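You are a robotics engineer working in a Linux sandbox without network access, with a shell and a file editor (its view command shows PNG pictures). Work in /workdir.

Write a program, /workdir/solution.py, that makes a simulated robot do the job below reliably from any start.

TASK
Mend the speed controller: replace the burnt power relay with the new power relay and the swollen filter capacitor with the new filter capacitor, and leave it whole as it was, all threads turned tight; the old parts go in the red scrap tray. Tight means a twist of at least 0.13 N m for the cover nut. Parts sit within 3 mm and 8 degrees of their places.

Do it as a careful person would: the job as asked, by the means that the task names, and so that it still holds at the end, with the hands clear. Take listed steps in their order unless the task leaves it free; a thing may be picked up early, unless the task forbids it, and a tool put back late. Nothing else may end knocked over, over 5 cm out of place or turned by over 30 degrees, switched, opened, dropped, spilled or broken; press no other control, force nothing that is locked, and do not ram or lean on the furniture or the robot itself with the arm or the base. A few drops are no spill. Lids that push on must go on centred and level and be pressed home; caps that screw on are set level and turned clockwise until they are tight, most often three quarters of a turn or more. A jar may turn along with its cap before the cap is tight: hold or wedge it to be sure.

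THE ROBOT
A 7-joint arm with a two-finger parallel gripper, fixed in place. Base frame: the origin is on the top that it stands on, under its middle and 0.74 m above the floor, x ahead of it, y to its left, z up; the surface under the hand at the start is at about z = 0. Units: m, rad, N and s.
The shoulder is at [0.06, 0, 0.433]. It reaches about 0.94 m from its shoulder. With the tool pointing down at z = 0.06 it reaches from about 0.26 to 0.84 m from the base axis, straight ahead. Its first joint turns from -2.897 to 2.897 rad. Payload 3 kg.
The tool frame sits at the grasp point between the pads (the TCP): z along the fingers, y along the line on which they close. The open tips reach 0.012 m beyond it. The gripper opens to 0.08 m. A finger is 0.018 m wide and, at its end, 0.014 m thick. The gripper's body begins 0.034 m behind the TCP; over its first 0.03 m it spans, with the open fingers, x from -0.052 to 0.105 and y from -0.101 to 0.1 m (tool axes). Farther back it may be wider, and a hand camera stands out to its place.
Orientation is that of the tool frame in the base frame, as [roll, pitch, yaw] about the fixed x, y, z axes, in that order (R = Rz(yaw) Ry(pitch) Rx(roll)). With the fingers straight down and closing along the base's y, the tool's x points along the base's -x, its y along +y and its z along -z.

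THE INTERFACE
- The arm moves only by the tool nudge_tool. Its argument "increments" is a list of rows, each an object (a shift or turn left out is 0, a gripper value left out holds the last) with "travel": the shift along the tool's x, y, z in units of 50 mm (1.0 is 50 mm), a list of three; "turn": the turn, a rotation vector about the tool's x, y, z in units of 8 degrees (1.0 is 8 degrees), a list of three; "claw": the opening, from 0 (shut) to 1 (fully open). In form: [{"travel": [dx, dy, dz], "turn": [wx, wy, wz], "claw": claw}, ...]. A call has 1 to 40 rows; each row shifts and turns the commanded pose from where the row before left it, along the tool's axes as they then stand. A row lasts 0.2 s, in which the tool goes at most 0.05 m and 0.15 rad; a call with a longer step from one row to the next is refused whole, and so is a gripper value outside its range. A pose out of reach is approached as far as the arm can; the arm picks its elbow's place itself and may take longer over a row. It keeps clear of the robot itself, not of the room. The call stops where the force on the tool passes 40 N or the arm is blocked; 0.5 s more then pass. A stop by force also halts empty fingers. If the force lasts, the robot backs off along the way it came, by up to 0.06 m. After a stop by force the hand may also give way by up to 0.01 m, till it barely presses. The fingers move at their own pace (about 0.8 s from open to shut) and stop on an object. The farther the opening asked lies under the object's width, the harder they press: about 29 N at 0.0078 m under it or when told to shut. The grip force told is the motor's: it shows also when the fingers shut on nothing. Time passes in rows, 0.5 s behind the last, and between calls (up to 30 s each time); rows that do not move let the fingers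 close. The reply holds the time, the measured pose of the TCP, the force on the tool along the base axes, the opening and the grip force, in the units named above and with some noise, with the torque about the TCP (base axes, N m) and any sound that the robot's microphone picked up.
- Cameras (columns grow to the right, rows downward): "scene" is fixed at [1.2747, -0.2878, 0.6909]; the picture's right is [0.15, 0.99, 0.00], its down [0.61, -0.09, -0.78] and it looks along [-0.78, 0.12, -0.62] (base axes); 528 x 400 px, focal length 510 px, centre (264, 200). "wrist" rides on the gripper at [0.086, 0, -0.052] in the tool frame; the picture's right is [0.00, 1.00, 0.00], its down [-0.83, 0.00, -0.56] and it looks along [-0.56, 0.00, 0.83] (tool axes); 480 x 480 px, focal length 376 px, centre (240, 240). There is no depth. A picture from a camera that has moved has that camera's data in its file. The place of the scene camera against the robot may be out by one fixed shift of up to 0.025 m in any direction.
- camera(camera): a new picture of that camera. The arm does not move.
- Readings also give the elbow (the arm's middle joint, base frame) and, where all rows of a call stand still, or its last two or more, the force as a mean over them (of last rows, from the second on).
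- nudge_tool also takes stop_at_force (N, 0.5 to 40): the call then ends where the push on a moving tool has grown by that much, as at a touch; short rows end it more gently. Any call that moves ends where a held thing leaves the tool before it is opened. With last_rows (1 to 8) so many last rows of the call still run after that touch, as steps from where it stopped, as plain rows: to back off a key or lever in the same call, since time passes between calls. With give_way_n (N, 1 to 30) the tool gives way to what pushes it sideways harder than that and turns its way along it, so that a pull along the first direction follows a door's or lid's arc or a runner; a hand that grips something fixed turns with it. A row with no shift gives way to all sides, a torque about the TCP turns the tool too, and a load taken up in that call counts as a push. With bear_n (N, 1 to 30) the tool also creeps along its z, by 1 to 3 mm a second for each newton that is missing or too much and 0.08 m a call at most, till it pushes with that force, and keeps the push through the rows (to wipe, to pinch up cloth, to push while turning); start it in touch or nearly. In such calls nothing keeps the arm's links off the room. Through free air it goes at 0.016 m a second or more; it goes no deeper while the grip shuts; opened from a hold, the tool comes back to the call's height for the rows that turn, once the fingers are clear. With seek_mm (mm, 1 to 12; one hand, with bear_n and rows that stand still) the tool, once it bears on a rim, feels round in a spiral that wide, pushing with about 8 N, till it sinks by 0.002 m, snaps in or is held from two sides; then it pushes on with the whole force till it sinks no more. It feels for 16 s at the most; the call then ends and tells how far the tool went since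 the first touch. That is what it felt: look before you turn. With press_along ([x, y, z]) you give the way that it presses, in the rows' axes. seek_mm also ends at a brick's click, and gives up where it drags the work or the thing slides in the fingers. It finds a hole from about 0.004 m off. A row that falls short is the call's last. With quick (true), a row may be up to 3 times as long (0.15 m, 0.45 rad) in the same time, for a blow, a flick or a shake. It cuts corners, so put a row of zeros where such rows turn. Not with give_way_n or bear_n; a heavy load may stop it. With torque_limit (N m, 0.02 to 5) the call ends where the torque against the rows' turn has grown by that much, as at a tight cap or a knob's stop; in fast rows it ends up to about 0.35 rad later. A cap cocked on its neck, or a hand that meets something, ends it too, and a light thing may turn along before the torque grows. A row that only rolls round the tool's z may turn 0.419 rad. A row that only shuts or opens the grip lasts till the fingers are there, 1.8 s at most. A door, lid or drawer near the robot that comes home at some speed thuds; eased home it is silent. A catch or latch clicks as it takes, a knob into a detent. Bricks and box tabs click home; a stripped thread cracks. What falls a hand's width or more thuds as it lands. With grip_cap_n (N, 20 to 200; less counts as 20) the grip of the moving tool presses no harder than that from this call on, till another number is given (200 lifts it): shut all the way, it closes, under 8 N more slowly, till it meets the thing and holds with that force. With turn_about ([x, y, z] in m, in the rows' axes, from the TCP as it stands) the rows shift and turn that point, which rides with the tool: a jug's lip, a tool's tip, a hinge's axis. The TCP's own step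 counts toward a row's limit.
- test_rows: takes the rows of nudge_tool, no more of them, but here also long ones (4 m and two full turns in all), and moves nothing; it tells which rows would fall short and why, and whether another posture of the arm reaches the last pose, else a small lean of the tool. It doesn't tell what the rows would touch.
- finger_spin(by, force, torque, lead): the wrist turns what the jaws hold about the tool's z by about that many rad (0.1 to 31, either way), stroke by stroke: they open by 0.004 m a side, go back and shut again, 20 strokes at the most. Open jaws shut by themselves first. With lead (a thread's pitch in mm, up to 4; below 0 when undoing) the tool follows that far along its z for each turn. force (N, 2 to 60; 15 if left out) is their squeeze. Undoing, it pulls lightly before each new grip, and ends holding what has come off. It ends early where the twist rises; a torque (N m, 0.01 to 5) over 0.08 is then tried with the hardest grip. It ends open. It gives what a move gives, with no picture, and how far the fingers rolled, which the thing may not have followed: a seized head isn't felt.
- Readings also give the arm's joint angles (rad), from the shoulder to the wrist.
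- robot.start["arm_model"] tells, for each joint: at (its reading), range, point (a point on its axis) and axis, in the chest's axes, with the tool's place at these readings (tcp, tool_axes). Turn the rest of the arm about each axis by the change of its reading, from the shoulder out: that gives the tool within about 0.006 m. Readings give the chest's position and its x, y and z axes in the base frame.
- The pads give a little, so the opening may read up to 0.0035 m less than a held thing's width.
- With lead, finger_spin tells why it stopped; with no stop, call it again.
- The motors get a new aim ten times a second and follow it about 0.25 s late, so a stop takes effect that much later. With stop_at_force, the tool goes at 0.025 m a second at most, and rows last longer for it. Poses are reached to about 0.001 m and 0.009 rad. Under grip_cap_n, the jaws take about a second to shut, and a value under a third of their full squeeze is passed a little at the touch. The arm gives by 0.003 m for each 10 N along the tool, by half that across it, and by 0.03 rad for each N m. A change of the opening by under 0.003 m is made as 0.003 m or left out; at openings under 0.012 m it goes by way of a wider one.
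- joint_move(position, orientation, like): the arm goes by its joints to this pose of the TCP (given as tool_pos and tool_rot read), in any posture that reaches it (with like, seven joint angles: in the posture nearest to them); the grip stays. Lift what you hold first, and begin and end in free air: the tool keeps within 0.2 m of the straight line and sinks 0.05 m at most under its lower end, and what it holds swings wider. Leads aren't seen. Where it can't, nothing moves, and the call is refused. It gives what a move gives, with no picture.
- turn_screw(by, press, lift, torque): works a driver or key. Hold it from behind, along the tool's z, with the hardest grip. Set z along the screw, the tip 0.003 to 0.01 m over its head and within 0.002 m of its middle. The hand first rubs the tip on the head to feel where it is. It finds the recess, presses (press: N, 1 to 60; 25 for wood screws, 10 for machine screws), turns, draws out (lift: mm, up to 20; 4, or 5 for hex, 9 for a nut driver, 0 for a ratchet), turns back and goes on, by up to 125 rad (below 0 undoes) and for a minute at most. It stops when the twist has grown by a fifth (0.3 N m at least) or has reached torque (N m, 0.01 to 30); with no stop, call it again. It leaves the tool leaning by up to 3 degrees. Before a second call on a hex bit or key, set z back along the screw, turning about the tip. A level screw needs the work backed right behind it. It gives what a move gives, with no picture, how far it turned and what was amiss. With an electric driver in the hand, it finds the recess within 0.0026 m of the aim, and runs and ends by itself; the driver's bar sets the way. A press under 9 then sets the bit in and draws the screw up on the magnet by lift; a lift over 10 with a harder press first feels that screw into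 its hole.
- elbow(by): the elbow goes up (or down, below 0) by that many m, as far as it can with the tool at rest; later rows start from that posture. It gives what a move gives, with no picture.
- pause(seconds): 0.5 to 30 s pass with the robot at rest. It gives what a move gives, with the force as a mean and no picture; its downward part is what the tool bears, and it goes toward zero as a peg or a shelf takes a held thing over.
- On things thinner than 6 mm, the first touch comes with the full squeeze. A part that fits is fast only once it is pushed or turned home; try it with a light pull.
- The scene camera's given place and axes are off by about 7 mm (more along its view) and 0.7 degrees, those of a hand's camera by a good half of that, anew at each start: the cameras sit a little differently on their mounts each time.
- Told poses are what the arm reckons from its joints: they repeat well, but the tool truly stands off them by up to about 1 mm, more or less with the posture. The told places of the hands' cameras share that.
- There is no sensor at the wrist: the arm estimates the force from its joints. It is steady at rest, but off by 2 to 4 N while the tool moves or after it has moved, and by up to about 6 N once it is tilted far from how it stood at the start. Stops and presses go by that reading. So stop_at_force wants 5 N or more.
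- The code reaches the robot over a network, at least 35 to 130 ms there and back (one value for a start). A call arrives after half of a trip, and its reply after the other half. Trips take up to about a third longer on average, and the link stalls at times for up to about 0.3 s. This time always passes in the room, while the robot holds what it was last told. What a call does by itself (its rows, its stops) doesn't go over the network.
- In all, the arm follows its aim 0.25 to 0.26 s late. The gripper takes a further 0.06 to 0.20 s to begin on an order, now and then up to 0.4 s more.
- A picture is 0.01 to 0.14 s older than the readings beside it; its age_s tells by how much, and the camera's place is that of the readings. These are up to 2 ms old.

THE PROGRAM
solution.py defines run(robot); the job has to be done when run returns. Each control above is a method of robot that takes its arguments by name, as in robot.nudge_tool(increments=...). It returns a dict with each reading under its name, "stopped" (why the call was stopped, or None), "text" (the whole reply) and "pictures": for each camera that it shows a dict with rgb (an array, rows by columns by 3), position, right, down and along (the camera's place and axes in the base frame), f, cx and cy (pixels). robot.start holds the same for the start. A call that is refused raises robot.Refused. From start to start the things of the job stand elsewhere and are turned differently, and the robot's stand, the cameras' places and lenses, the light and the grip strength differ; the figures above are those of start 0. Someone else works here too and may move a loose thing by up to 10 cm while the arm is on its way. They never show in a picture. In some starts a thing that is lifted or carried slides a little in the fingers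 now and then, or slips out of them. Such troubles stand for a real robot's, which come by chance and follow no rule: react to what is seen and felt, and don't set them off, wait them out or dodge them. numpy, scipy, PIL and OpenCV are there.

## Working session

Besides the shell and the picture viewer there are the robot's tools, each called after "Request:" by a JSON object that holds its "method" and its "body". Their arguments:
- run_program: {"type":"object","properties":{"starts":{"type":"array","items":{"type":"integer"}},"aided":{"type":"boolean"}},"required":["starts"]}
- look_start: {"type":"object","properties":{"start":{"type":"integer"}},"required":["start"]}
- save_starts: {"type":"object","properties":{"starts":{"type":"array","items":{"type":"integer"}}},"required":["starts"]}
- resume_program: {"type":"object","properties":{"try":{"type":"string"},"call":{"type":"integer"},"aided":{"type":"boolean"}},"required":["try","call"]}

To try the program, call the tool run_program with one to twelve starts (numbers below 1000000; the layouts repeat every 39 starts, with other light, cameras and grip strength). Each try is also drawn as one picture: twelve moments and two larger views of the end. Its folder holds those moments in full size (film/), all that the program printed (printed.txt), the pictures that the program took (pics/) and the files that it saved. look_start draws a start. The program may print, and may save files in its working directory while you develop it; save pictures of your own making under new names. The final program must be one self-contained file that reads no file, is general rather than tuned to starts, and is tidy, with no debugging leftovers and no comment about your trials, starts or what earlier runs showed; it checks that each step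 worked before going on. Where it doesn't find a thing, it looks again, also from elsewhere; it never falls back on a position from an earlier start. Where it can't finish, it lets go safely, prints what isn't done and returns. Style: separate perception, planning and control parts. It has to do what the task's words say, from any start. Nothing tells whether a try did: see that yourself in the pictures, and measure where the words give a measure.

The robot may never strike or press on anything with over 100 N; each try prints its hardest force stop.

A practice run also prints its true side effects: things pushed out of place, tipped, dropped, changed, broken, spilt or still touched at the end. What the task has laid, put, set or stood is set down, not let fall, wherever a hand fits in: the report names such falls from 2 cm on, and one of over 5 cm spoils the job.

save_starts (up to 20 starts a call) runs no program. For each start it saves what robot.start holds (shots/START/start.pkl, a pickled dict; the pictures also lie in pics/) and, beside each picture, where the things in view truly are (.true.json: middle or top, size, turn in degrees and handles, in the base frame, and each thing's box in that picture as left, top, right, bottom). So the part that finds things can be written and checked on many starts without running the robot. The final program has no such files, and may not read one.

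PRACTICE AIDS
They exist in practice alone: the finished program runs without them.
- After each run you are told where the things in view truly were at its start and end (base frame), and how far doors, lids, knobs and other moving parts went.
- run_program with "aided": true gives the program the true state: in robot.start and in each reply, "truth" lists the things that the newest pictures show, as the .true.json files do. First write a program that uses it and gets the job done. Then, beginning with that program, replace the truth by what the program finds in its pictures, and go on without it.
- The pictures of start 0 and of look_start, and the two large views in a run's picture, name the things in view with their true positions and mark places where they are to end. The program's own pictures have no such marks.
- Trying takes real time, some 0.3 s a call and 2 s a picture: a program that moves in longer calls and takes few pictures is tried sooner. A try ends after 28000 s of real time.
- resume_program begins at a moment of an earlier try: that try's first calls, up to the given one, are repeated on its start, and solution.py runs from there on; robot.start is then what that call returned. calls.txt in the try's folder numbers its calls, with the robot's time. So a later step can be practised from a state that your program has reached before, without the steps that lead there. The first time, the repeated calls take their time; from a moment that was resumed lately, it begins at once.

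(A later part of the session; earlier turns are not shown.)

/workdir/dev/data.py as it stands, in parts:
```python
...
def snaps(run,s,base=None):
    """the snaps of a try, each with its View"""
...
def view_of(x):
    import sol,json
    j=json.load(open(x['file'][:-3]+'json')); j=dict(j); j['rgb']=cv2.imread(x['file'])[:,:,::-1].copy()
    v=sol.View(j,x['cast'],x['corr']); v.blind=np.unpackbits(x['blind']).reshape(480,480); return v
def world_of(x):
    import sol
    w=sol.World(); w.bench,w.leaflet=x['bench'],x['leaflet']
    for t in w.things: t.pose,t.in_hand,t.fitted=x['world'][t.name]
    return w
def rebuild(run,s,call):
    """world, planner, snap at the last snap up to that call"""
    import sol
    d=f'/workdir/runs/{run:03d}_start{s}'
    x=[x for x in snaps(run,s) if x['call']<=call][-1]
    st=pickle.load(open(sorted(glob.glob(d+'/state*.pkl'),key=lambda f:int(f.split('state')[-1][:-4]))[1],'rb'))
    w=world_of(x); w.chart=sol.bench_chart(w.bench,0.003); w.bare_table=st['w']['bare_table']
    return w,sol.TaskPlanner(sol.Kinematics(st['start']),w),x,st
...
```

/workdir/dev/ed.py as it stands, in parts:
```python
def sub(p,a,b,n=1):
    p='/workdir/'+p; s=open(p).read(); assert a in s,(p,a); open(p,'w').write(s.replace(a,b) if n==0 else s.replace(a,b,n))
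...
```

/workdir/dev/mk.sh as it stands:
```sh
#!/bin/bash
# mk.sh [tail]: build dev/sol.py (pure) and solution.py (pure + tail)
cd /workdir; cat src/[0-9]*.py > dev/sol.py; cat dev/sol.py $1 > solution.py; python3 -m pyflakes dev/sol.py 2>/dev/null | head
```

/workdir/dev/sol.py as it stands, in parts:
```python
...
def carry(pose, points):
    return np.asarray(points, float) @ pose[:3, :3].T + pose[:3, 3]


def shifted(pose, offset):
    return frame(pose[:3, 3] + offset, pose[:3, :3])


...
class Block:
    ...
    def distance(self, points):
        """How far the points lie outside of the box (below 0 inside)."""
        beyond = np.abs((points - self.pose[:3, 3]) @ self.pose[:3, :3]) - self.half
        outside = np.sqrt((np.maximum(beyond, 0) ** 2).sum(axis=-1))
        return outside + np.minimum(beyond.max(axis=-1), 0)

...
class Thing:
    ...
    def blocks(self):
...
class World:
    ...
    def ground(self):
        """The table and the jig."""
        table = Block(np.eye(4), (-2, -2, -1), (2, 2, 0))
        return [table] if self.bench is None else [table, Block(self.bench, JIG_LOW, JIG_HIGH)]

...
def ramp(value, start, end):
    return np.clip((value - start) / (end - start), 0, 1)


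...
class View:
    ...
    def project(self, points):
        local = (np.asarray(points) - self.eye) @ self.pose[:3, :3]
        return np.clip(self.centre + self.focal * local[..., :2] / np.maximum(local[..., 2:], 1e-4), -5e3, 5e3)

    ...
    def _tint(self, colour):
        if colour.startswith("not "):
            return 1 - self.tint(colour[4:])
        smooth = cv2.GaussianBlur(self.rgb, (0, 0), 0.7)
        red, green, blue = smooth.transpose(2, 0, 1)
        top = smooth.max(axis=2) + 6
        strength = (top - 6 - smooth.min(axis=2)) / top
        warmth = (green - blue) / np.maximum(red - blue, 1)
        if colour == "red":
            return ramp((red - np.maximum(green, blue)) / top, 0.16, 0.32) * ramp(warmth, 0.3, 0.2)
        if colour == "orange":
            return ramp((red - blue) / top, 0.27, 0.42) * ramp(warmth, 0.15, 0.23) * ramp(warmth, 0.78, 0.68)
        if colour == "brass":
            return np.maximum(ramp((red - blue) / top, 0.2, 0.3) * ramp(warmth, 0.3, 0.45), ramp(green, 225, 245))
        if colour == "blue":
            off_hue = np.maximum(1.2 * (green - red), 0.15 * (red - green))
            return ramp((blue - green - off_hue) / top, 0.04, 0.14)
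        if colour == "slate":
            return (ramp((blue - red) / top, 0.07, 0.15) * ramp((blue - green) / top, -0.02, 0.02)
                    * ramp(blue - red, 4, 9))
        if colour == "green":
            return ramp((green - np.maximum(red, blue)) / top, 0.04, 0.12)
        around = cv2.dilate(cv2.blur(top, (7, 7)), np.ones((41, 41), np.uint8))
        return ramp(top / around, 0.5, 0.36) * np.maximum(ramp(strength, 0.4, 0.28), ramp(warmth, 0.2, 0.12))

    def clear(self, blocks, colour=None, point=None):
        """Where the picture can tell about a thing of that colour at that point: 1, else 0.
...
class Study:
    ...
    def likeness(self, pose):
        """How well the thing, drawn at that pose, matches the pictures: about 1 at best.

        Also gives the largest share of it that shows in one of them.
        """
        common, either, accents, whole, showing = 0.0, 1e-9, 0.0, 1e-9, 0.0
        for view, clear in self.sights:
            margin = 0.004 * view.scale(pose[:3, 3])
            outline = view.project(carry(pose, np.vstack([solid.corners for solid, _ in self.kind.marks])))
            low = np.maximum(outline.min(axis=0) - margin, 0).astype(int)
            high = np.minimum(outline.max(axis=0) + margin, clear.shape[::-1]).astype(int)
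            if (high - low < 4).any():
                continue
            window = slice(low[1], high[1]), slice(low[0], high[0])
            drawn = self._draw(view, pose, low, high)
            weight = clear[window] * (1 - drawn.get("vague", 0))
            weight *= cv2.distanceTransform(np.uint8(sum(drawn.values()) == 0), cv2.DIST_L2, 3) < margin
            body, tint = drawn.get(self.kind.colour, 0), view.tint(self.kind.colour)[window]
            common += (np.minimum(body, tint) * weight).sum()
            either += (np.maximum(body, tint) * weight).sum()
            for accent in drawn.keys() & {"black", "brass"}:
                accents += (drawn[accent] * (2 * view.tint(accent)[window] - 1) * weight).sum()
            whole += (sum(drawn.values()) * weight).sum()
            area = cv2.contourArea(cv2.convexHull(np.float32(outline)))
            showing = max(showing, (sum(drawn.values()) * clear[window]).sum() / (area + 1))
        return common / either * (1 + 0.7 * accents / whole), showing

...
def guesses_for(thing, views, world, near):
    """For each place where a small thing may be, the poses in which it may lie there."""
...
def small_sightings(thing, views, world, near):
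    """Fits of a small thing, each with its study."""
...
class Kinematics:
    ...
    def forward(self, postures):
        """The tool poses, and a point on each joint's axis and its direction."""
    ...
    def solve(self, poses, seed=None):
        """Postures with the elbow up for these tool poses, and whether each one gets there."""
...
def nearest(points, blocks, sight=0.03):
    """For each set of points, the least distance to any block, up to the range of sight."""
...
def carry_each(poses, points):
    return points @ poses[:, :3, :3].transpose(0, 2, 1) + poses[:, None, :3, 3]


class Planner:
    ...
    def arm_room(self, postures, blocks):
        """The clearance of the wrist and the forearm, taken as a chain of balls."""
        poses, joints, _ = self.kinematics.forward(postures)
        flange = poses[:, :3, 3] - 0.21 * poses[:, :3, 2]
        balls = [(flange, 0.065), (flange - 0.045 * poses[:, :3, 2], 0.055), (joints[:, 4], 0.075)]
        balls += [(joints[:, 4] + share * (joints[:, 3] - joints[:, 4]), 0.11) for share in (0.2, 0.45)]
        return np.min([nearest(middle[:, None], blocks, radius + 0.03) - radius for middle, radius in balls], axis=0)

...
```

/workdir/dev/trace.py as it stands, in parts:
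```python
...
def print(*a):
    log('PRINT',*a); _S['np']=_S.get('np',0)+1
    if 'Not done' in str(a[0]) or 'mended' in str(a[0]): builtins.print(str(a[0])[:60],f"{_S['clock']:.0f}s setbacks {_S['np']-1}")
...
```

View /workdir/tmp/m1.png

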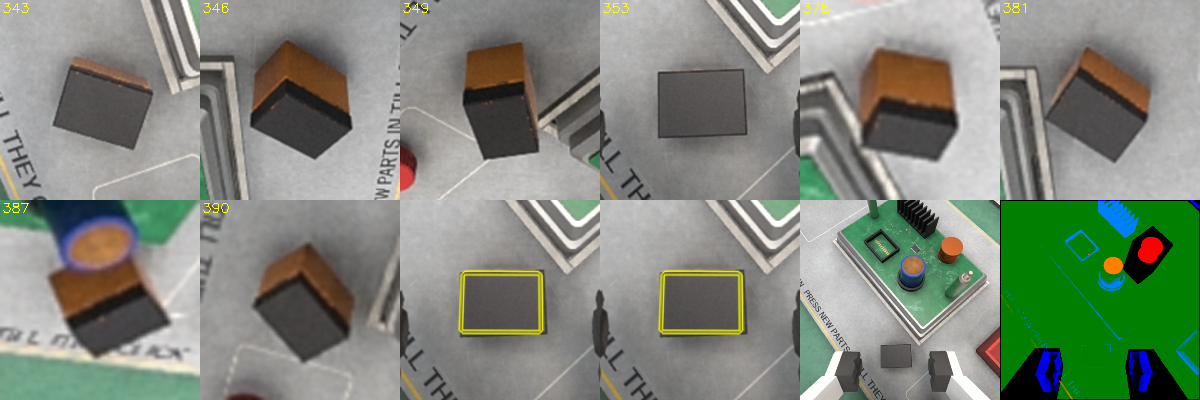

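View /workdir/runs/028_start65/film.png

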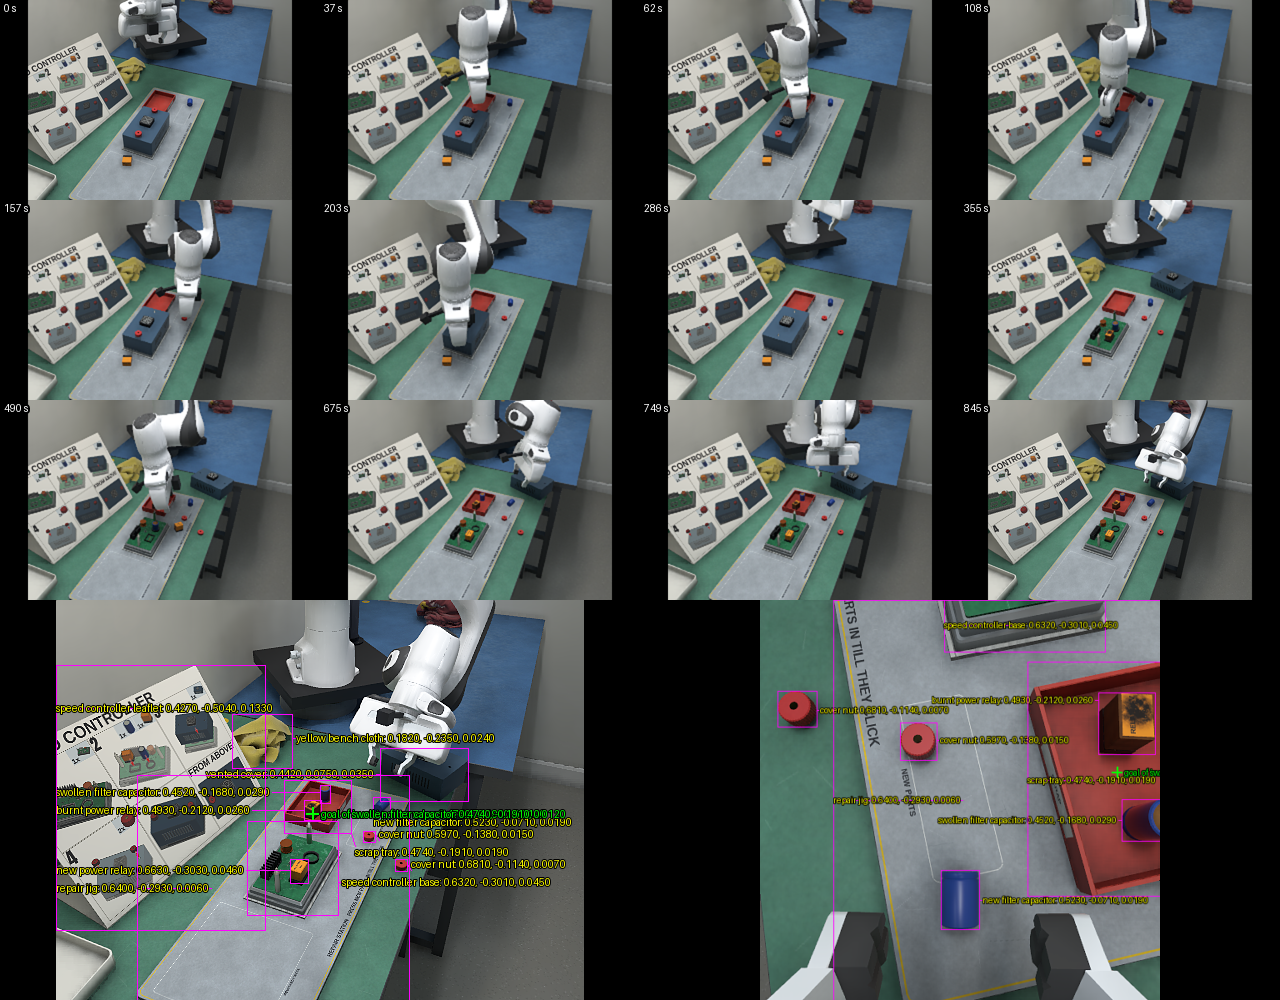

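```bash
cd /workdir/dev && cat > t31.py <<'E'
import sol,numpy as np,cv2
from data import *
np.set_printoptions(precision=3,suppress=True,linewidth=200)
w,pl,x,st=rebuild(28,65,437)
k=pl.kinematics
print('q',x['q'],'tool',x['tool'][:3,3],'cover',w.cover.place)
goal=sol.shifted(x['tool'],(0.043-x['tool'][2,3])*sol.Z)
q,g=k.solve([goal],x['q']); print(q,g, k.solve([goal])[0])
poses,j,ax=k.forward(q); print(j[0],ax[0])
bl=w.cover.blocks()
print('room',pl.arm_room(q,bl),pl.arm_room(q,w.ground()),sol.nearest(sol.carry_each(poses,sol.HAND_BODY),bl))
for s in np.arange(-0.2,1,0.1):
    p=j[0,4]+s*(j[0,3]-j[0,4]); print(round(s,1),p,[b.distance(p).round(3) for b in bl])
print('tilt',np.degrees(np.arcsin(goal[2,0])),goal)
S=snaps(28,69)
for a,b in ((249,258),(259,267),(268,276),(357,366),(367,375),(376,384),(385,393),(397,405)):
    xs=[x for x in S if a<=x['call']<=b]; vs=[view_of(x) for x in xs]; w=world_of(xs[-1]); t=w.new_relay
    p=sol.carry(w.bench,(0.0755,-0.0805,0.022) if a>300 else (0.002,-0.102,0.022))
    G=sol.guesses_for(t,vs,w,None)
    print(a,b,[round(np.linalg.norm(g[0][:3,3]-p),3) for g in G],[(round(np.linalg.norm(q[:3,3]-p),3),round(q[2,2],1),np.round(s.likeness(q),2).tolist()) for s,q in sol.small_sightings(t,vs,w,None) if np.linalg.norm(q[:3,3]-p)<0.02])
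E
python3 t31.py
```

```text
q [ 0.948  1.035 -0.581  2.457  0.894 -0.358 -2.379] tool [ 0.519 -0.068  0.085] cover [0.441 0.075 0.028]
[[ 0.789  1.112 -0.422  2.326  1.051 -0.458 -2.545]] [ True] [[ 0.914  1.155 -0.541  2.386  0.829 -0.378 -2.261]]
[[ 0.06   0.     0.433]
 [ 0.06   0.     0.433]
 [ 0.259  0.201  0.573]
 [ 0.307  0.201  0.506]
 [ 0.372  0.071  0.141]
 [ 0.372  0.071  0.141]
 [ 0.482 -0.009  0.115]] [[ 0.     0.     1.   ]
 [-0.71   0.704  0.   ]
 [ 0.631  0.636  0.443]
 [-0.52   0.771 -0.367]
 [-0.013 -0.437 -0.899]
 [ 0.483  0.785 -0.389]
 [ 0.375 -0.586 -0.718]]
room [0.008] [0.03] [0.018]
-0.2 [0.385 0.045 0.068] [np.float64(0.012), np.float64(0.043)]
-0.1 [0.379 0.058 0.104] [np.float64(0.048), np.float64(0.055)]
0.0 [0.372 0.071 0.141] [np.float64(0.085), np.float64(0.083)]
0.1 [0.366 0.084 0.177] [np.float64(0.121), np.float64(0.117)]
0.2 [0.359 0.097 0.214] [np.float64(0.158), np.float64(0.154)]
0.3 [0.353 0.11  0.25 ] [np.float64(0.195), np.float64(0.191)]
0.4 [0.346 0.123 0.287] [np.float64(0.233), np.float64(0.23)]
0.5 [0.339 0.136 0.323] [np.float64(0.271), np.float64(0.268)]
0.6 [0.333 0.149 0.36 ] [np.float64(0.31), np.float64(0.307)]
0.7 [0.326 0.162 0.396] [np.float64(0.348), np.float64(0.346)]
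0.8 [0.32  0.175 0.433] [np.float64(0.387), np.float64(0.385)]
0.9 [0.313 0.188 0.469] [np.float64(0.426), np.float64(0.424)]
tilt 44.117750225073394 [[ 0.384 -0.844  0.375  0.519]
 [-0.607 -0.537 -0.586 -0.068]
 [ 0.696 -0.003 -0.718  0.043]
 [ 0.     0.     0.     1.   ]]
249 258 [np.float64(0.094), np.float64(0.01)] [(np.float64(0.002), np.float64(-1.0), [0.3199999928474426, 1.0700000524520874]), (np.float64(0.002), np.float64(-1.0), [0.3400000035762787, 1.0700000524520874]), (np.float64(0.002), np.float64(-1.0), [0.3199999928474426, 1.0700000524520874]), (np.float64(0.007), np.float64(-1.0), [0.1599999964237213, 1.0800000429153442]), (np.float64(0.006), np.float64(-1.0), [0.12999999523162842, 1.0800000429153442]), (np.float64(0.007), np.float64(-1.0), [0.17000000178813934, 1.0800000429153442])]
259 267 [np.float64(0.094), np.float64(0.492), np.float64(0.485), np.float64(0.491), np.float64(0.452)] []
268 276 [np.float64(0.014), np.float64(0.094), np.float64(0.091), np.float64(0.017)] [(np.float64(0.001), np.float64(-1.0), [1.0, 1.0499999523162842]), (np.float64(0.001), np.float64(-1.0), [1.0, 1.0499999523162842]), (np.float64(0.001), np.float64(-1.0), [1.0, 1.0499999523162842]), (np.float64(0.006), np.float64(-1.0), [0.7599999904632568, 1.0499999523162842]), (np.float64(0.008), np.float64(1.0), [0.4000000059604645, 1.059999942779541]), (np.float64(0.006), np.float64(0.0), [0.3199999928474426, 1.059999942779541]), (np.float64(0.009), np.float64(0.0), [0.3199999928474426, 1.0800000429153442]), (np.float64(0.008), np.float64(-1.0), [0.5, 1.059999942779541]), (np.float64(0.001), np.float64(1.0), [0.2800000011920929, 1.0700000524520874])]
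357 366 [np.float64(0.085), np.float64(0.01), np.float64(0.012), np.float64(0.422), np.float64(0.388)] [(np.float64(0.001), np.float64(-1.0), [0.47999998927116394, 1.0800000429153442]), (np.float64(0.001), np.float64(-1.0), [0.47999998927116394, 1.0800000429153442]), (np.float64(0.001), np.float64(-1.0), [0.47999998927116394, 1.0800000429153442]), (np.float64(0.005), np.float64(-1.0), [0.28999999165534973, 1.090000033378601]), (np.float64(0.002), np.float64(-1.0), [0.2800000011920929, 1.0700000524520874]), (np.float64(0.002), np.float64(-1.0), [0.2800000011920929, 1.0800000429153442]), (np.float64(0.001), np.float64(-1.0), [0.49000000953674316, 1.0800000429153442]), (np.float64(0.001), np.float64(-1.0), [0.28999999165534973, 1.090000033378601]), (np.float64(0.001), np.float64(-1.0), [0.47999998927116394, 1.0800000429153442]), (np.float64(0.005), np.float64(-1.0), [0.2800000011920929, 1.090000033378601]), (np.float64(0.002), np.float64(-1.0), [0.3400000035762787, 1.0800000429153442]), (np.float64(0.003), np.float64(-0.0), [0.10999999940395355, 1.0800000429153442])]
367 375 [np.float64(0.087), np.float64(0.428), np.float64(0.431), np.float64(0.433), np.float64(0.424)] []
376 384 [np.float64(0.014), np.float64(0.095), np.float64(0.108), np.float64(0.176), np.float64(0.234)] [(np.float64(0.019), np.float64(-0.0), [0.30000001192092896, 1.0700000524520874]), (np.float64(0.019), np.float64(0.0), [0.33000001311302185, 1.059999942779541]), (np.float64(0.009), np.float64(1.0), [0.3100000023841858, 1.059999942779541])]
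385 393 [np.float64(0.014), np.float64(0.081), np.float64(0.071), np.float64(0.511), np.float64(0.426)] [(np.float64(0.013), np.float64(-0.1), [0.3700000047683716, 1.0700000524520874]), (np.float64(0.017), np.float64(-0.0), [0.25, 1.0499999523162842]), (np.float64(0.005), np.float64(-1.0), [0.4099999964237213, 1.059999942779541]), (np.float64(0.013), np.float64(-0.1), [0.3799999952316284, 1.059999942779541]), (np.float64(0.017), np.float64(-0.0), [0.30000001192092896, 1.0499999523162842])]
397 405 [np.float64(0.085), np.float64(0.011), np.float64(0.423), np.float64(0.46), np.float64(0.39)] [(np.float64(0.003), np.float64(-1.0), [0.5, 1.0800000429153442]), (np.float64(0.003), np.float64(-1.0), [0.5, 1.0800000429153442]), (np.float64(0.012), np.float64(0.0), [0.17000000178813934, 1.0800000429153442]), (np.float64(0.007), np.float64(-0.0), [0.15000000596046448, 1.0800000429153442]), (np.float64(0.012), np.float64(0.0), [0.17000000178813934, 1.0700000524520874]), (np.float64(0.015), np.float64(0.0), [0.18000000715255737, 1.0800000429153442])]
```

```bash
cd /workdir/dev && cat t8.py; echo ------; cat t11.py; echo -----; cat t15.py; echo ----; cat ed.py; cat plansim.py
```

```text
from data import *
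from sol import *
import sys
np.set_printoptions(precision=1,suppress=True)
def test(run,s,lo,hi,name,near=False):
    S=[x for x in snaps(run,s) if lo<=x['call']<=hi]; w=world_of(S[-1]); views=[view_of(x) for x in S]
    t=[t for t in w.things if t.name==name][0]
    trs=[q for x in S for q in x['truth'] if q['name']==NAMES[name]]
    if name.endswith('nut'): trs=sorted(trs,key=lambda q:-q['tilt'])
    tr=trs[0]
    for o in w.things:
        if o.name in ('swollen capacitor',) and o is not t and not o.fitted: o.pose=level(np.array([q for x in S for q in x['truth'] if q['name']==NAMES[o.name]][0]['centre']))
    t.pose=None; p=look_for(t,views,w,np.array(tr['centre']) if near else None)
    if p is None: print(s,lo,name,'LOST'); return
    t.pose=p; st=study_of(t,t.place,views,w)
    print(s,lo,name,len(views),(p[:3,3]-tr['centre'])*1000,f"up{np.degrees(np.arccos(p[2,2])):.0f}/{tr['tilt']} l{st.likeness(p)[0]:.2f} m{st.matched(p):.2f} gone",has_gone(t,views,w), 'worn',is_worn(t,views) if t.upright and t.kind is not NUT else '', p[:3,2])
for a in ((0,805,815),(3,899,908),(7,856,865),(11,789,798)): test(21,*a,'swollen capacitor'); test(21,*a,'burnt relay')
test(21,2,401,411,'new capacitor')
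test(21,9,558,570,'first nut'); test(21,9,570,580,'first nut'); test(21,8,205,230,'second nut'); test(21,4,562,571,'first nut',True); test(21,4,645,660,'first nut')
test(20,27,397,403,'new capacitor'); test(20,13,348,357,'new relay',True)
------
from data import *
from sol import *
import sys
np.set_printoptions(precision=0,suppress=True)
run=int(sys.argv[1]); n=bad=0
for s in map(int,sys.argv[2:]):
    S=snaps(run,s); groups=[]; 
    for i,x in enumerate(S):
        if 'overview' in x['by'] and 'find_bench' not in x['by']:
            if groups and groups[-1][-1]==i-1 and len(groups[-1])<3: groups[-1].append(i)
            else: groups.append([i])
    for g in groups[:6]:
        if len(g)<3: continue
        G=[S[i] for i in g]; views=[view_of(x) for x in G]; w=world_of(S[min(g[-1]+1,len(S)-1)])
        for t in w.loose():
            trs=[q for x in G for q in x['truth'] if q['name']==NAMES[t.name]]
            if not trs or t.pose is None: continue
            keep=t.pose; t.pose=None; p=look_for(t,views,w); t.pose=keep; n+=1
            if p is None: print(s,G[0]['call'],t.name,'LOST',trs[0]['tilt']); bad+=1; continue
            c=p[:3,3]+(0.007*Z if t.kind is COVER else 0); tr=min(trs,key=lambda q:np.linalg.norm(c-q['centre'])); e=(c-tr['centre'])*1000; up=np.degrees(np.arccos(np.clip(p[2,2],-1,1)))
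            if np.linalg.norm(e)>5 or abs(up-tr['tilt'])>20: print(s,G[0]['call'],t.name,e,round(up),tr['tilt']); bad+=1
print(n,'bad',bad)
-----
from data import *
from sol import *
import time
np.set_printoptions(precision=1,suppress=True)
def test(run,s,lo,hi):
    S=[x for x in snaps(run,s) if lo<=x['call']<=hi]; w=world_of(S[-1]); views=[view_of(x) for x in S]; t=w.cover; t.pose=None; t.in_hand=None
    tr=[q for x in S for q in x['truth'] if q['name']=='vented cover'][0]; t0=time.time()
    p=look_for(t,views,w)
    if p is None: print(s,lo,hi,'LOST',f'{time.time()-t0:.1f}s'); return
    st=study_of(t,p[:3,3],views,w); print(s,lo,hi,len(views),(carry(p,0.007*Z)-tr['centre'])*1000,f"up{np.degrees(np.arccos(min(1,p[2,2]))):.0f}/{tr['tilt']} l{st.likeness(p)[0]:.2f} m{st.matched(p):.2f} {time.time()-t0:.1f}s")
if __name__=='__main__':
  for lo,hi in ((184,190),(193,193),(193,196),(193,199),(213,213),(213,216),(213,219),(220,228)): test(22,15,lo,hi)
  test(21,2,413,419); test(21,10,496,502); test(21,5,532,545); test(22,16,531,538)
  S=[x for x in snaps(22,15) if 213<=x['call']<=219]; w=world_of(S[-1]); views=[view_of(x) for x in S]; t=w.cover; t.pose=None; t.in_hand=None
  t.pose=look_for(t,views[:1],w); p=look_for(t,views,w); print(p is not None and gap(p,t.pose))
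----
def sub(p,a,b,n=1):
    p='/workdir/'+p; s=open(p).read(); assert a in s,(p,a); open(p,'w').write(s.replace(a,b) if n==0 else s.replace(a,b,n))
def between(p,a,b,new):
    p='/workdir/'+p; s=open(p).read(); i=s.index(a); j=s.index(b,i) if b else len(s); open(p,'w').write(s[:i]+new+s[j:])
import sys,json,time,glob,pickle; sys.path.insert(0,'/workdir/dev')
from sol import *
def setup(s,rng):
    st=pickle.load(open(f'/workdir/shots/{s}/start.pkl','rb')); T={}
    for f in glob.glob(f'/workdir/shots/{s}/**/*.true.json',recursive=True):
        j=json.load(open(f)); j=j['things'] if isinstance(j,dict) else j
        for t in j: T.setdefault(t['name'],t)
    w=World(); c=T['vented cover']; b=level((*c['centre'][:2],0),c['yaw']*DEG)
    if b[:2,0]@b[:2,3]>0: b=b@level((0,0,0),np.pi)
    w.assume_closed(b); w.chart=bench_chart(b,0.003); x,y=w.chart.x,w.chart.y
    w.bare_table=np.float32((abs(x)<0.48)&(y>-0.21)&(y<0.15)&~((abs(x)<0.305)&(y>-0.135)&(y<0.12)))
    w.leaflet=b@frame((0,0.14,0),turn(-LEAFLET_LEAN*X))
    t=T.get('scrap tray'); w.tray.pose=level(t['centre'],t['yaw']*DEG) if t else b@frame((0.19,0.02,0.019))
    for th,n in ((w.new_relay,'new power relay'),(w.new_capacitor,'new filter capacitor')):
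        t=T.get(n) or dict(centre=carry(b,(0.15 if th is w.new_relay else 0.22,-0.085,0.02)),tilt=90)
        R=turn((rng.integers(2)*np.pi+t.get('yaw',0)*DEG)*Z)@turn(t['tilt']*DEG*(X if th.kind.is_round or t['centre'][2]<0.02 else Y))
        th.pose=th.kind.resting(frame(t['centre'],R),w.floor_under(np.array(t['centre']),th))
    return w,TaskPlanner(Kinematics(st),w)
import os; FLIP=os.environ.get("FLIP")
def sim(s):
    w,pl=setup(s%39,np.random.default_rng(s)); out=[]; H=[]; B=lambda p:tuple((carry(inverse(w.bench),p[:3,3])[:2]*100).round().astype(int).tolist())
    class M(Mechanic):
        def __init__(s): s.planner,s.world=pl,w
        def transfer(s,thing,grasps,goals_for):
            g=pl.choose(thing,grasps,goals_for)
            if not g: r=pl.rank(thing,grasps); out.append(f'x{len(r)}/{len(goals_for(r[0])) if r else 0}'); return False
            a=g.tool(thing.pose); out.append(f'a{g.askew/DEG:.0f}') if g.askew else 0; thing.in_hand=g.in_hand; goal=pl.goal_from(pl.kinematics.solve([shifted(a,(0.071 if thing.kind is COVER and thing.fitted else 0.035)*Z)])[0][0],thing,g,goals_for(g),0.075 if thing.kind is COVER and not thing.fitted else 0.06 if len(goals_for(g)) in (1,18) else 0.035); tl=lambda p:int(np.degrees(np.arcsin(p[2,0])))
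            out.append(f'{tl(a)}>{tl(g.tool(goal))}{B(goal)}'.replace(' ','')); thing.in_hand=g.in_hand; a0=shifted(a,(0.071 if thing.kind is COVER and thing.fitted else 0.035)*Z); b0=shifted(g.tool(goal),(0.075 if thing.kind is COVER and not thing.fitted else 0.06 if goal[2,3]>0.04 else 0.035)*Z)
            try:
                r=pl.route(pl.kinematics.solve([a0])[0][0],b0,g.width); H.append((thing.name.split()[-1][:3],int(1000*max([p[2,3] for p,_ in r]+[a0[2,3]])),int(1000*max(a0[2,3],b0[2,3]))))
            except Setback as e: H.append((thing.name,999,0))
            thing.in_hand=None; thing.pose=thing.kind.resting(goal,goal[2,3]-thing.kind.extent(goal)); thing.fitted=False; return True
    m=M(); t0=time.time(); S=[]
    try:
        for n in w.nuts:
            k=pl.strokes(n,n.place); S.append(k); g=Grasp(inverse(k.pose(n.place,k.high))@n.pose,0.022,Z,0); GG=m.parking(n)(g); goal=GG[np.argmin(pl.goal_costs(n,g,GG))][0]; n.pose=goal; n.fitted=False
            out.append(f'N{k.tilt/DEG:.0f}/{k.span:.1f}{B(goal)}'.replace(' ',''))
        out.append('C'); m.bring(w.cover,m.parking(w.cover))
        for old,new,place,L in ((w.old_relay,w.new_relay,RELAY_PLACE,'R'),(w.old_capacitor,w.new_capacitor,CAPACITOR_PLACE,'K')):
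            out.append('|'+L); sp=pl.tray_spots(old); m.bring(old,lambda g:pl.goals_on(sp,old.kind,g)); out[-1]=out[-1].split('(')[0]
            pose=w.bench@frame((*place,BOARD_TOP+new.kind.half[2])); G=[(pose@level((0,0,0),y*DEG),0) for y in (range(0,360,20) if new.kind.is_round else [0])]
            for i in range(6):
                if new.upright and m.transfer(new,grasps_on(new.kind,new.pose,SMALL_TILTS),lambda g:G): out[-1]=out[-1].split('(')[0]; new.fitted=True; break
                m.lay_better(new,lambda g:G,SMALL_TILTS)
            else: raise Setback('never')
        seat=w.bench@frame((0,0,COVER_SEAT)); out.append('|')
        if not m.transfer(w.cover,grasps_on(COVER,w.cover.pose,SMALL_TILTS),lambda g:[(seat,0)]): raise Setback('cover')
        out.pop()
        for n,k in zip(w.nuts,S):
            if FLIP: n.pose=NUT.resting(n.pose@frame(rotation=turn(np.pi*X)),n.place[2]-0.0065)
            w.cover.pose=seat; w.cover.fitted=True; w.old_relay.fitted=False; tip=carry(w.bench,((STUD_X if n is w.nuts[0] else -STUD_X),0,NUT_ON_TIP))
            seats=lambda g:[(level(tip,k.high-np.arctan2(-g.in_hand[1,0],g.in_hand[1,1])),0)]; out.append('|n')
            for i in range(6):
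                if n.upright and m.transfer(n,grasps_on(NUT,n.pose,[k.tilt/DEG]),seats): out[-1]=out[-1].split('(')[0]; n.fitted=True; break
                m.lay_better(n,seats,[k.tilt/DEG])
            else: raise Setback('nut')
    except Setback as e: out.append(f'FAIL {e}')
    if os.environ.get('HIGH'): return f'{s} '+' '.join(f'{n}{a}/{b}' for n,a,b in H if a>max(b+25,150))+' '+(out[-1] if 'FAIL' in out[-1] else '')
    return f'{s} '+' '.join(out)+f' {time.time()-t0:.0f}s'
if __name__=='__main__':
    from multiprocessing import Pool
    with Pool(2) as p:
        for r in p.imap(sim,map(int,sys.argv[1:])): print(r,flush=True)
```

```bash
cd /workdir/dev && cp sol.py sol_old.py && cat > e1.py <<'E'
from ed import *
# the underside of the relay
sub('src/20_see.py','''        around = cv2.dilate(cv2.blur(top, (7, 7)), np.ones((41, 41), np.uint8))
        return ramp(top / around, 0.5, 0.36)''','''        around = cv2.dilate(cv2.blur(top, (7, 7)), np.ones((61, 61), np.uint8))
        return ramp(top / around, 0.58, 0.44)''')
sub('src/20_see.py','''        Also gives the largest share of it that shows in one of them.''','''        Also gives the largest share of it that shows in one of those where its colour faces the camera.''')
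sub('src/20_see.py','''            showing = max(showing, (sum(drawn.values()) * clear[window]).sum() / (area + 1))''','''            if np.sum(body) > 0.08 * area:
                showing = max(showing, (sum(drawn.values()) * clear[window]).sum() / (area + 1))''')
E
python3 e1.py && cd .. && dev/mk.sh dev/trace.py && cd dev && cat > t32.py <<'E'
import sys,importlib,numpy as np
from data import *
import sol,sol_old
from multiprocessing import Pool
def groups(S):
    out=[]
    for i,x in enumerate(S):
        key='ov' if 'overview' in x['by'] else 'in' if 'inspect' in x['by'] else None
        if key is None or 'find_bench' in x['by']: continue
        if out and out[-1][0]==key and out[-1][1][-1]==i-1 and len(out[-1][1])<3: out[-1][1].append(i)
        else: out.append((key,[i]))
    return [(k,g) for k,g in out if len(g)==3]
def one(a):
    run,s=a; S=snaps(run,s); res=[]; nov=0
    for key,g in groups(S):
        G=[S[i] for i in g]; x=G[-1]
        pose,ih,fit=x['world']['new relay']
        trs=[q for y in G for q in y['truth'] if q['name']=='new power relay']
        if fit or ih is not None or not trs: continue
        tr=trs[0]; c=np.array(tr['centre'])
        if key=='in' and (pose is None or np.linalg.norm(view_of(x).project(c)-[240,200])>70): continue
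        if key=='ov':
            nov+=1
            if nov>2 and tr['tilt']<150: continue
        line=f"{run} {s} {x['call']} {key} t{tr['tilt']}"; P=[]
        for m in (sol_old,sol):
            sys.modules['sol']=m
            views=[view_of(y) for y in G]; w=world_of(x); t=w.new_relay; t.pose=None
            R=[(st.likeness(p),p) for st,p in m.small_sightings(t,views,w,c if key=='in' else None)]
            R=[(l[0],p) for l,p in R if l[1]>0.4]; R.sort(key=lambda r:-r[0])
            if not R: line+=' | none'; P.append(None); continue
            l,p=R[0]; other=[r[0] for r in R if r[1][:3,2]@p[:3,2]<0.7 or np.linalg.norm(r[1][:3,3]-p[:3,3])>0.012]
            line+=f" | l{l:.2f} 2nd{max(other,default=0):.2f} e{np.linalg.norm(p[:3,3]-c)*1000:.0f} up{np.degrees(np.arccos(np.clip(p[2,2],-1,1))):.0f}"; P.append(p)
        sys.modules['sol']=sol
        if P[0] is not None and P[1] is not None and P[0][:3,2]@P[1][:3,2]<0.9: line+=' DIFF'
        res.append(line)
    return res
if __name__=='__main__':
    with Pool(2) as p:
        for r in p.imap(one,[(28,s) for s in (69,44,45,46,47,54,42)]+[(26,s) for s in (20,21,23,24)]): print('\n'.join(r),flush=True)
E
time python3 t32.py
```

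```text
28 69 165 ov t90 | l1.01 2nd0.76 e2 up90 | l1.04 2nd0.88 e2 up90
28 69 194 ov t90 | l0.87 2nd0.69 e2 up90 | l0.93 2nd0.75 e2 up90
28 69 230 in t90 | l1.05 2nd0.77 e1 up90 | l1.09 2nd0.83 e1 up90
28 69 258 ov t180 | l0.40 2nd0.37 e93 up90 | l0.69 2nd0.43 e2 up180 DIFF
28 69 267 ov t180 | l0.42 2nd0.39 e478 up90 | l0.43 2nd0.42 e493 up90 DIFF
28 69 276 ov t180 | l1.00 2nd0.40 e1 up180 | l1.10 2nd0.41 e1 up180
28 69 285 in t180 | l0.89 2nd0.25 e1 up180 | l1.13 2nd0.29 e1 up180
28 69 313 ov t180 | l0.49 2nd0.40 e2 up180 | l0.89 2nd0.40 e2 up180
28 69 322 ov t180 | l0.48 2nd0.43 e81 up90 | l0.57 2nd0.46 e81 up90
28 69 331 ov t180 | l0.34 2nd0.33 e21 up2 | l0.37 2nd0.34 e20 up90 DIFF
28 69 340 ov t180 | l0.52 2nd0.39 e2 up180 | l0.62 2nd0.40 e2 up180
28 69 349 in t180 | l0.91 2nd0.28 e1 up180 | l1.13 2nd0.29 e1 up180
28 69 366 ov t180 | l0.49 2nd0.42 e2 up180 | l0.87 2nd0.45 e2 up180
28 69 375 ov t180 | l0.44 2nd0.43 e90 up90 | l0.57 2nd0.45 e81 up90 DIFF
28 69 384 ov t180 | l0.34 2nd0.33 e21 up2 | l0.37 2nd0.34 e20 up90 DIFF
28 69 393 ov t180 | l0.41 2nd0.38 e5 up180 | l0.49 2nd0.38 e5 up180
28 69 405 ov t180 | l0.50 2nd0.40 e3 up180 | l0.90 2nd0.42 e3 up180
28 69 414 in t180 | l0.90 2nd0.25 e1 up180 | l1.12 2nd0.27 e1 up180
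28 69 431 ov t180 | l0.55 2nd0.44 e2 up180 | l0.93 2nd0.47 e2 up180
28 69 440 in t180 | l0.91 2nd0.25 e1 up180 | l1.13 2nd0.27 e1 up180
28 69 457 ov t180 | l0.54 2nd0.43 e2 up180 | l0.91 2nd0.46 e2 up180
28 69 466 in t180 | l0.88 2nd0.31 e1 up180 | l1.10 2nd0.32 e1 up180
28 44 99 ov t90 | l0.99 2nd0.84 e1 up90 | l1.01 2nd0.86 e1 up90
28 44 181 ov t90 | l1.01 2nd0.79 e1 up90 | l1.03 2nd0.81 e1 up90
28 44 332 in t90 | l1.09 2nd0.63 e1 up90 | l1.10 2nd0.66 e1 up90
28 44 368 in t90 | l1.12 2nd0.79 e1 up90 | l1.13 2nd0.54 e1 up90
28 44 398 in t90 | l1.10 2nd0.77 e1 up90 | l1.12 2nd0.81 e1 up90
28 44 436 in t90 | l1.11 2nd0.63 e0 up90 | l1.12 2nd0.66 e0 up90
28 44 466 in t0 | l0.85 2nd0.82 e1 up0 | l0.90 2nd0.87 e5 up91 DIFF
28 45 162 ov t90 | l0.96 2nd0.86 e1 up90 | l0.97 2nd0.95 e1 up90
28 45 191 ov t90 | l0.92 2nd0.35 e2 up90 | l0.94 2nd0.82 e2 up90
28 45 223 in t90 | l1.08 2nd0.63 e1 up90 | l1.10 2nd0.68 e1 up90
28 45 259 in t90 | l1.16 2nd0.63 e1 up90 | l1.18 2nd0.74 e1 up90
28 45 289 in t90 | l1.12 2nd0.77 e1 up90 | l1.14 2nd0.81 e1 up90
28 45 319 in t0 | l0.88 2nd0.78 e1 up0 | l0.89 2nd0.83 e1 up0
28 45 358 in t0 | l0.90 2nd0.73 e1 up4 | l0.90 2nd0.77 e1 up4
28 46 164 ov t90 | l0.78 2nd0.00 e2 up90 | l0.82 2nd0.00 e2 up90
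28 46 193 ov t90 | l0.90 2nd0.43 e0 up90 | l0.96 2nd0.45 e0 up90
28 46 299 in t90 | l1.00 2nd0.67 e1 up90 | l1.02 2nd0.70 e1 up90
28 46 337 in t90 | l1.10 2nd0.79 e1 up90 | l1.11 2nd0.81 e1 up90
28 46 374 in t90 | l1.08 2nd0.76 e0 up90 | l1.10 2nd0.79 e0 up90
28 46 404 in t0 | l0.86 2nd0.80 e1 up0 | l0.88 2nd0.83 e1 up0
28 47 98 ov t90 | l1.06 2nd0.80 e2 up90 | l1.07 2nd0.84 e2 up90
28 47 107 in t90 | l1.13 2nd0.67 e1 up90 | l1.13 2nd0.69 e1 up90
28 47 230 ov t90 | l0.99 2nd0.82 e1 up90 | l1.00 2nd0.85 e1 up90
28 47 291 in t90 | l1.13 2nd0.61 e1 up90 | l1.13 2nd0.65 e1 up90
28 47 329 in t90 | l1.10 2nd0.55 e1 up90 | l1.11 2nd0.64 e1 up90
28 47 359 in t0 | l0.89 2nd0.84 e1 up0 | l0.90 2nd0.89 e1 up0
28 54 163 ov t90 | l1.13 2nd0.78 e1 up90 | l1.15 2nd0.78 e1 up90
28 54 181 ov t90 | l1.12 2nd0.63 e1 up90 | l1.14 2nd0.64 e1 up90
28 54 242 in t90 | l1.16 2nd0.78 e1 up90 | l1.17 2nd0.81 e1 up90
28 54 278 in t90 | l1.12 2nd0.75 e1 up90 | l1.16 2nd0.76 e1 up90
28 54 308 in t90 | l1.11 2nd0.76 e1 up90 | l1.12 2nd0.79 e1 up90
28 54 338 in t0 | l0.89 2nd0.57 e0 up0 | l0.90 2nd0.59 e0 up0
28 42 164 ov t90 | l1.03 2nd0.21 e2 up90 | l1.05 2nd0.21 e2 up90
28 42 193 ov t90 | l1.02 2nd0.44 e1 up90 | l1.03 2nd0.83 e1 up90
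28 42 225 in t90 | l1.11 2nd0.00 e1 up90 | l1.12 2nd0.00 e1 up90
28 42 253 in t90 | l1.12 2nd0.77 e0 up90 | l1.14 2nd0.81 e0 up90
28 42 281 in t0 | l0.90 2nd0.71 e1 up0 | l0.91 2nd0.75 e1 up0
28 42 321 in t0 | l0.88 2nd0.63 e1 up1 | l0.88 2nd0.66 e1 up1
28 42 360 in t0 | l0.86 2nd0.69 e1 up1 | l0.86 2nd0.79 e1 up1
28 42 396 in t0 | l0.88 2nd0.71 e1 up2 | l0.88 2nd0.75 e1 up2
26 20 165 ov t90 | l0.89 2nd0.69 e2 up90 | l0.96 2nd0.71 e2 up90
26 20 194 ov t90 | l1.01 2nd0.41 e2 up90 | l1.07 2nd0.43 e2 up90
26 20 226 in t90 | l1.10 2nd0.76 e1 up90 | l1.13 2nd0.80 e1 up90
26 20 255 in t90 | l1.11 2nd0.78 e1 up90 | l1.13 2nd0.82 e1 up90
26 20 285 in t0 | l0.79 2nd0.75 e1 up0 | l0.80 2nd0.79 e1 up0
26 21 214 ov t90 | l1.06 2nd0.80 e2 up90 | l1.07 2nd0.92 e2 up90
26 21 244 ov t90 | l1.04 2nd0.82 e3 up90 | l1.05 2nd0.99 e3 up90
26 21 277 in t90 | l1.12 2nd0.75 e2 up90 | l1.14 2nd0.77 e2 up90
26 21 307 in t90 | l1.05 2nd0.69 e1 up90 | l1.05 2nd0.72 e1 up90
26 21 337 in t0 | l0.87 2nd0.83 e2 up0 | l0.95 2nd0.87 e5 up88 DIFF
26 23 224 ov t90 | l0.96 2nd0.72 e2 up89 | l0.96 2nd0.79 e2 up90
26 23 253 ov t90 | l0.96 2nd0.75 e2 up91 | l0.97 2nd0.84 e2 up91
26 23 317 in t90 | l1.10 2nd0.72 e1 up92 | l1.11 2nd0.73 e1 up92
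26 23 345 in t90 | l1.12 2nd0.77 e0 up90 | l1.13 2nd0.62 e0 up90
26 23 376 in t0 | l0.89 2nd0.67 e1 up0 | l0.90 2nd0.71 e1 up0
26 24 202 ov t116 | l1.22 2nd0.65 e3 up110 | l1.24 2nd0.66 e3 up110
26 24 232 ov t116 | l1.17 2nd0.41 e3 up103 | l1.17 2nd0.83 e3 up103
26 24 265 in t116 | l1.25 2nd0.62 e1 up117 | l1.26 2nd0.62 e1 up117
26 24 293 in t90 | l1.10 2nd0.00 e1 up90 | l1.11 2nd0.66 e1 up90
26 24 321 in t90 | l1.07 2nd0.66 e2 up90 | l1.08 2nd0.78 e2 up90
26 24 349 in t0 | l0.87 2nd0.74 e1 up0 | l0.88 2nd0.82 e1 up0
real	1m4.423s
user	2m4.664s
sys	0m0.245s
```

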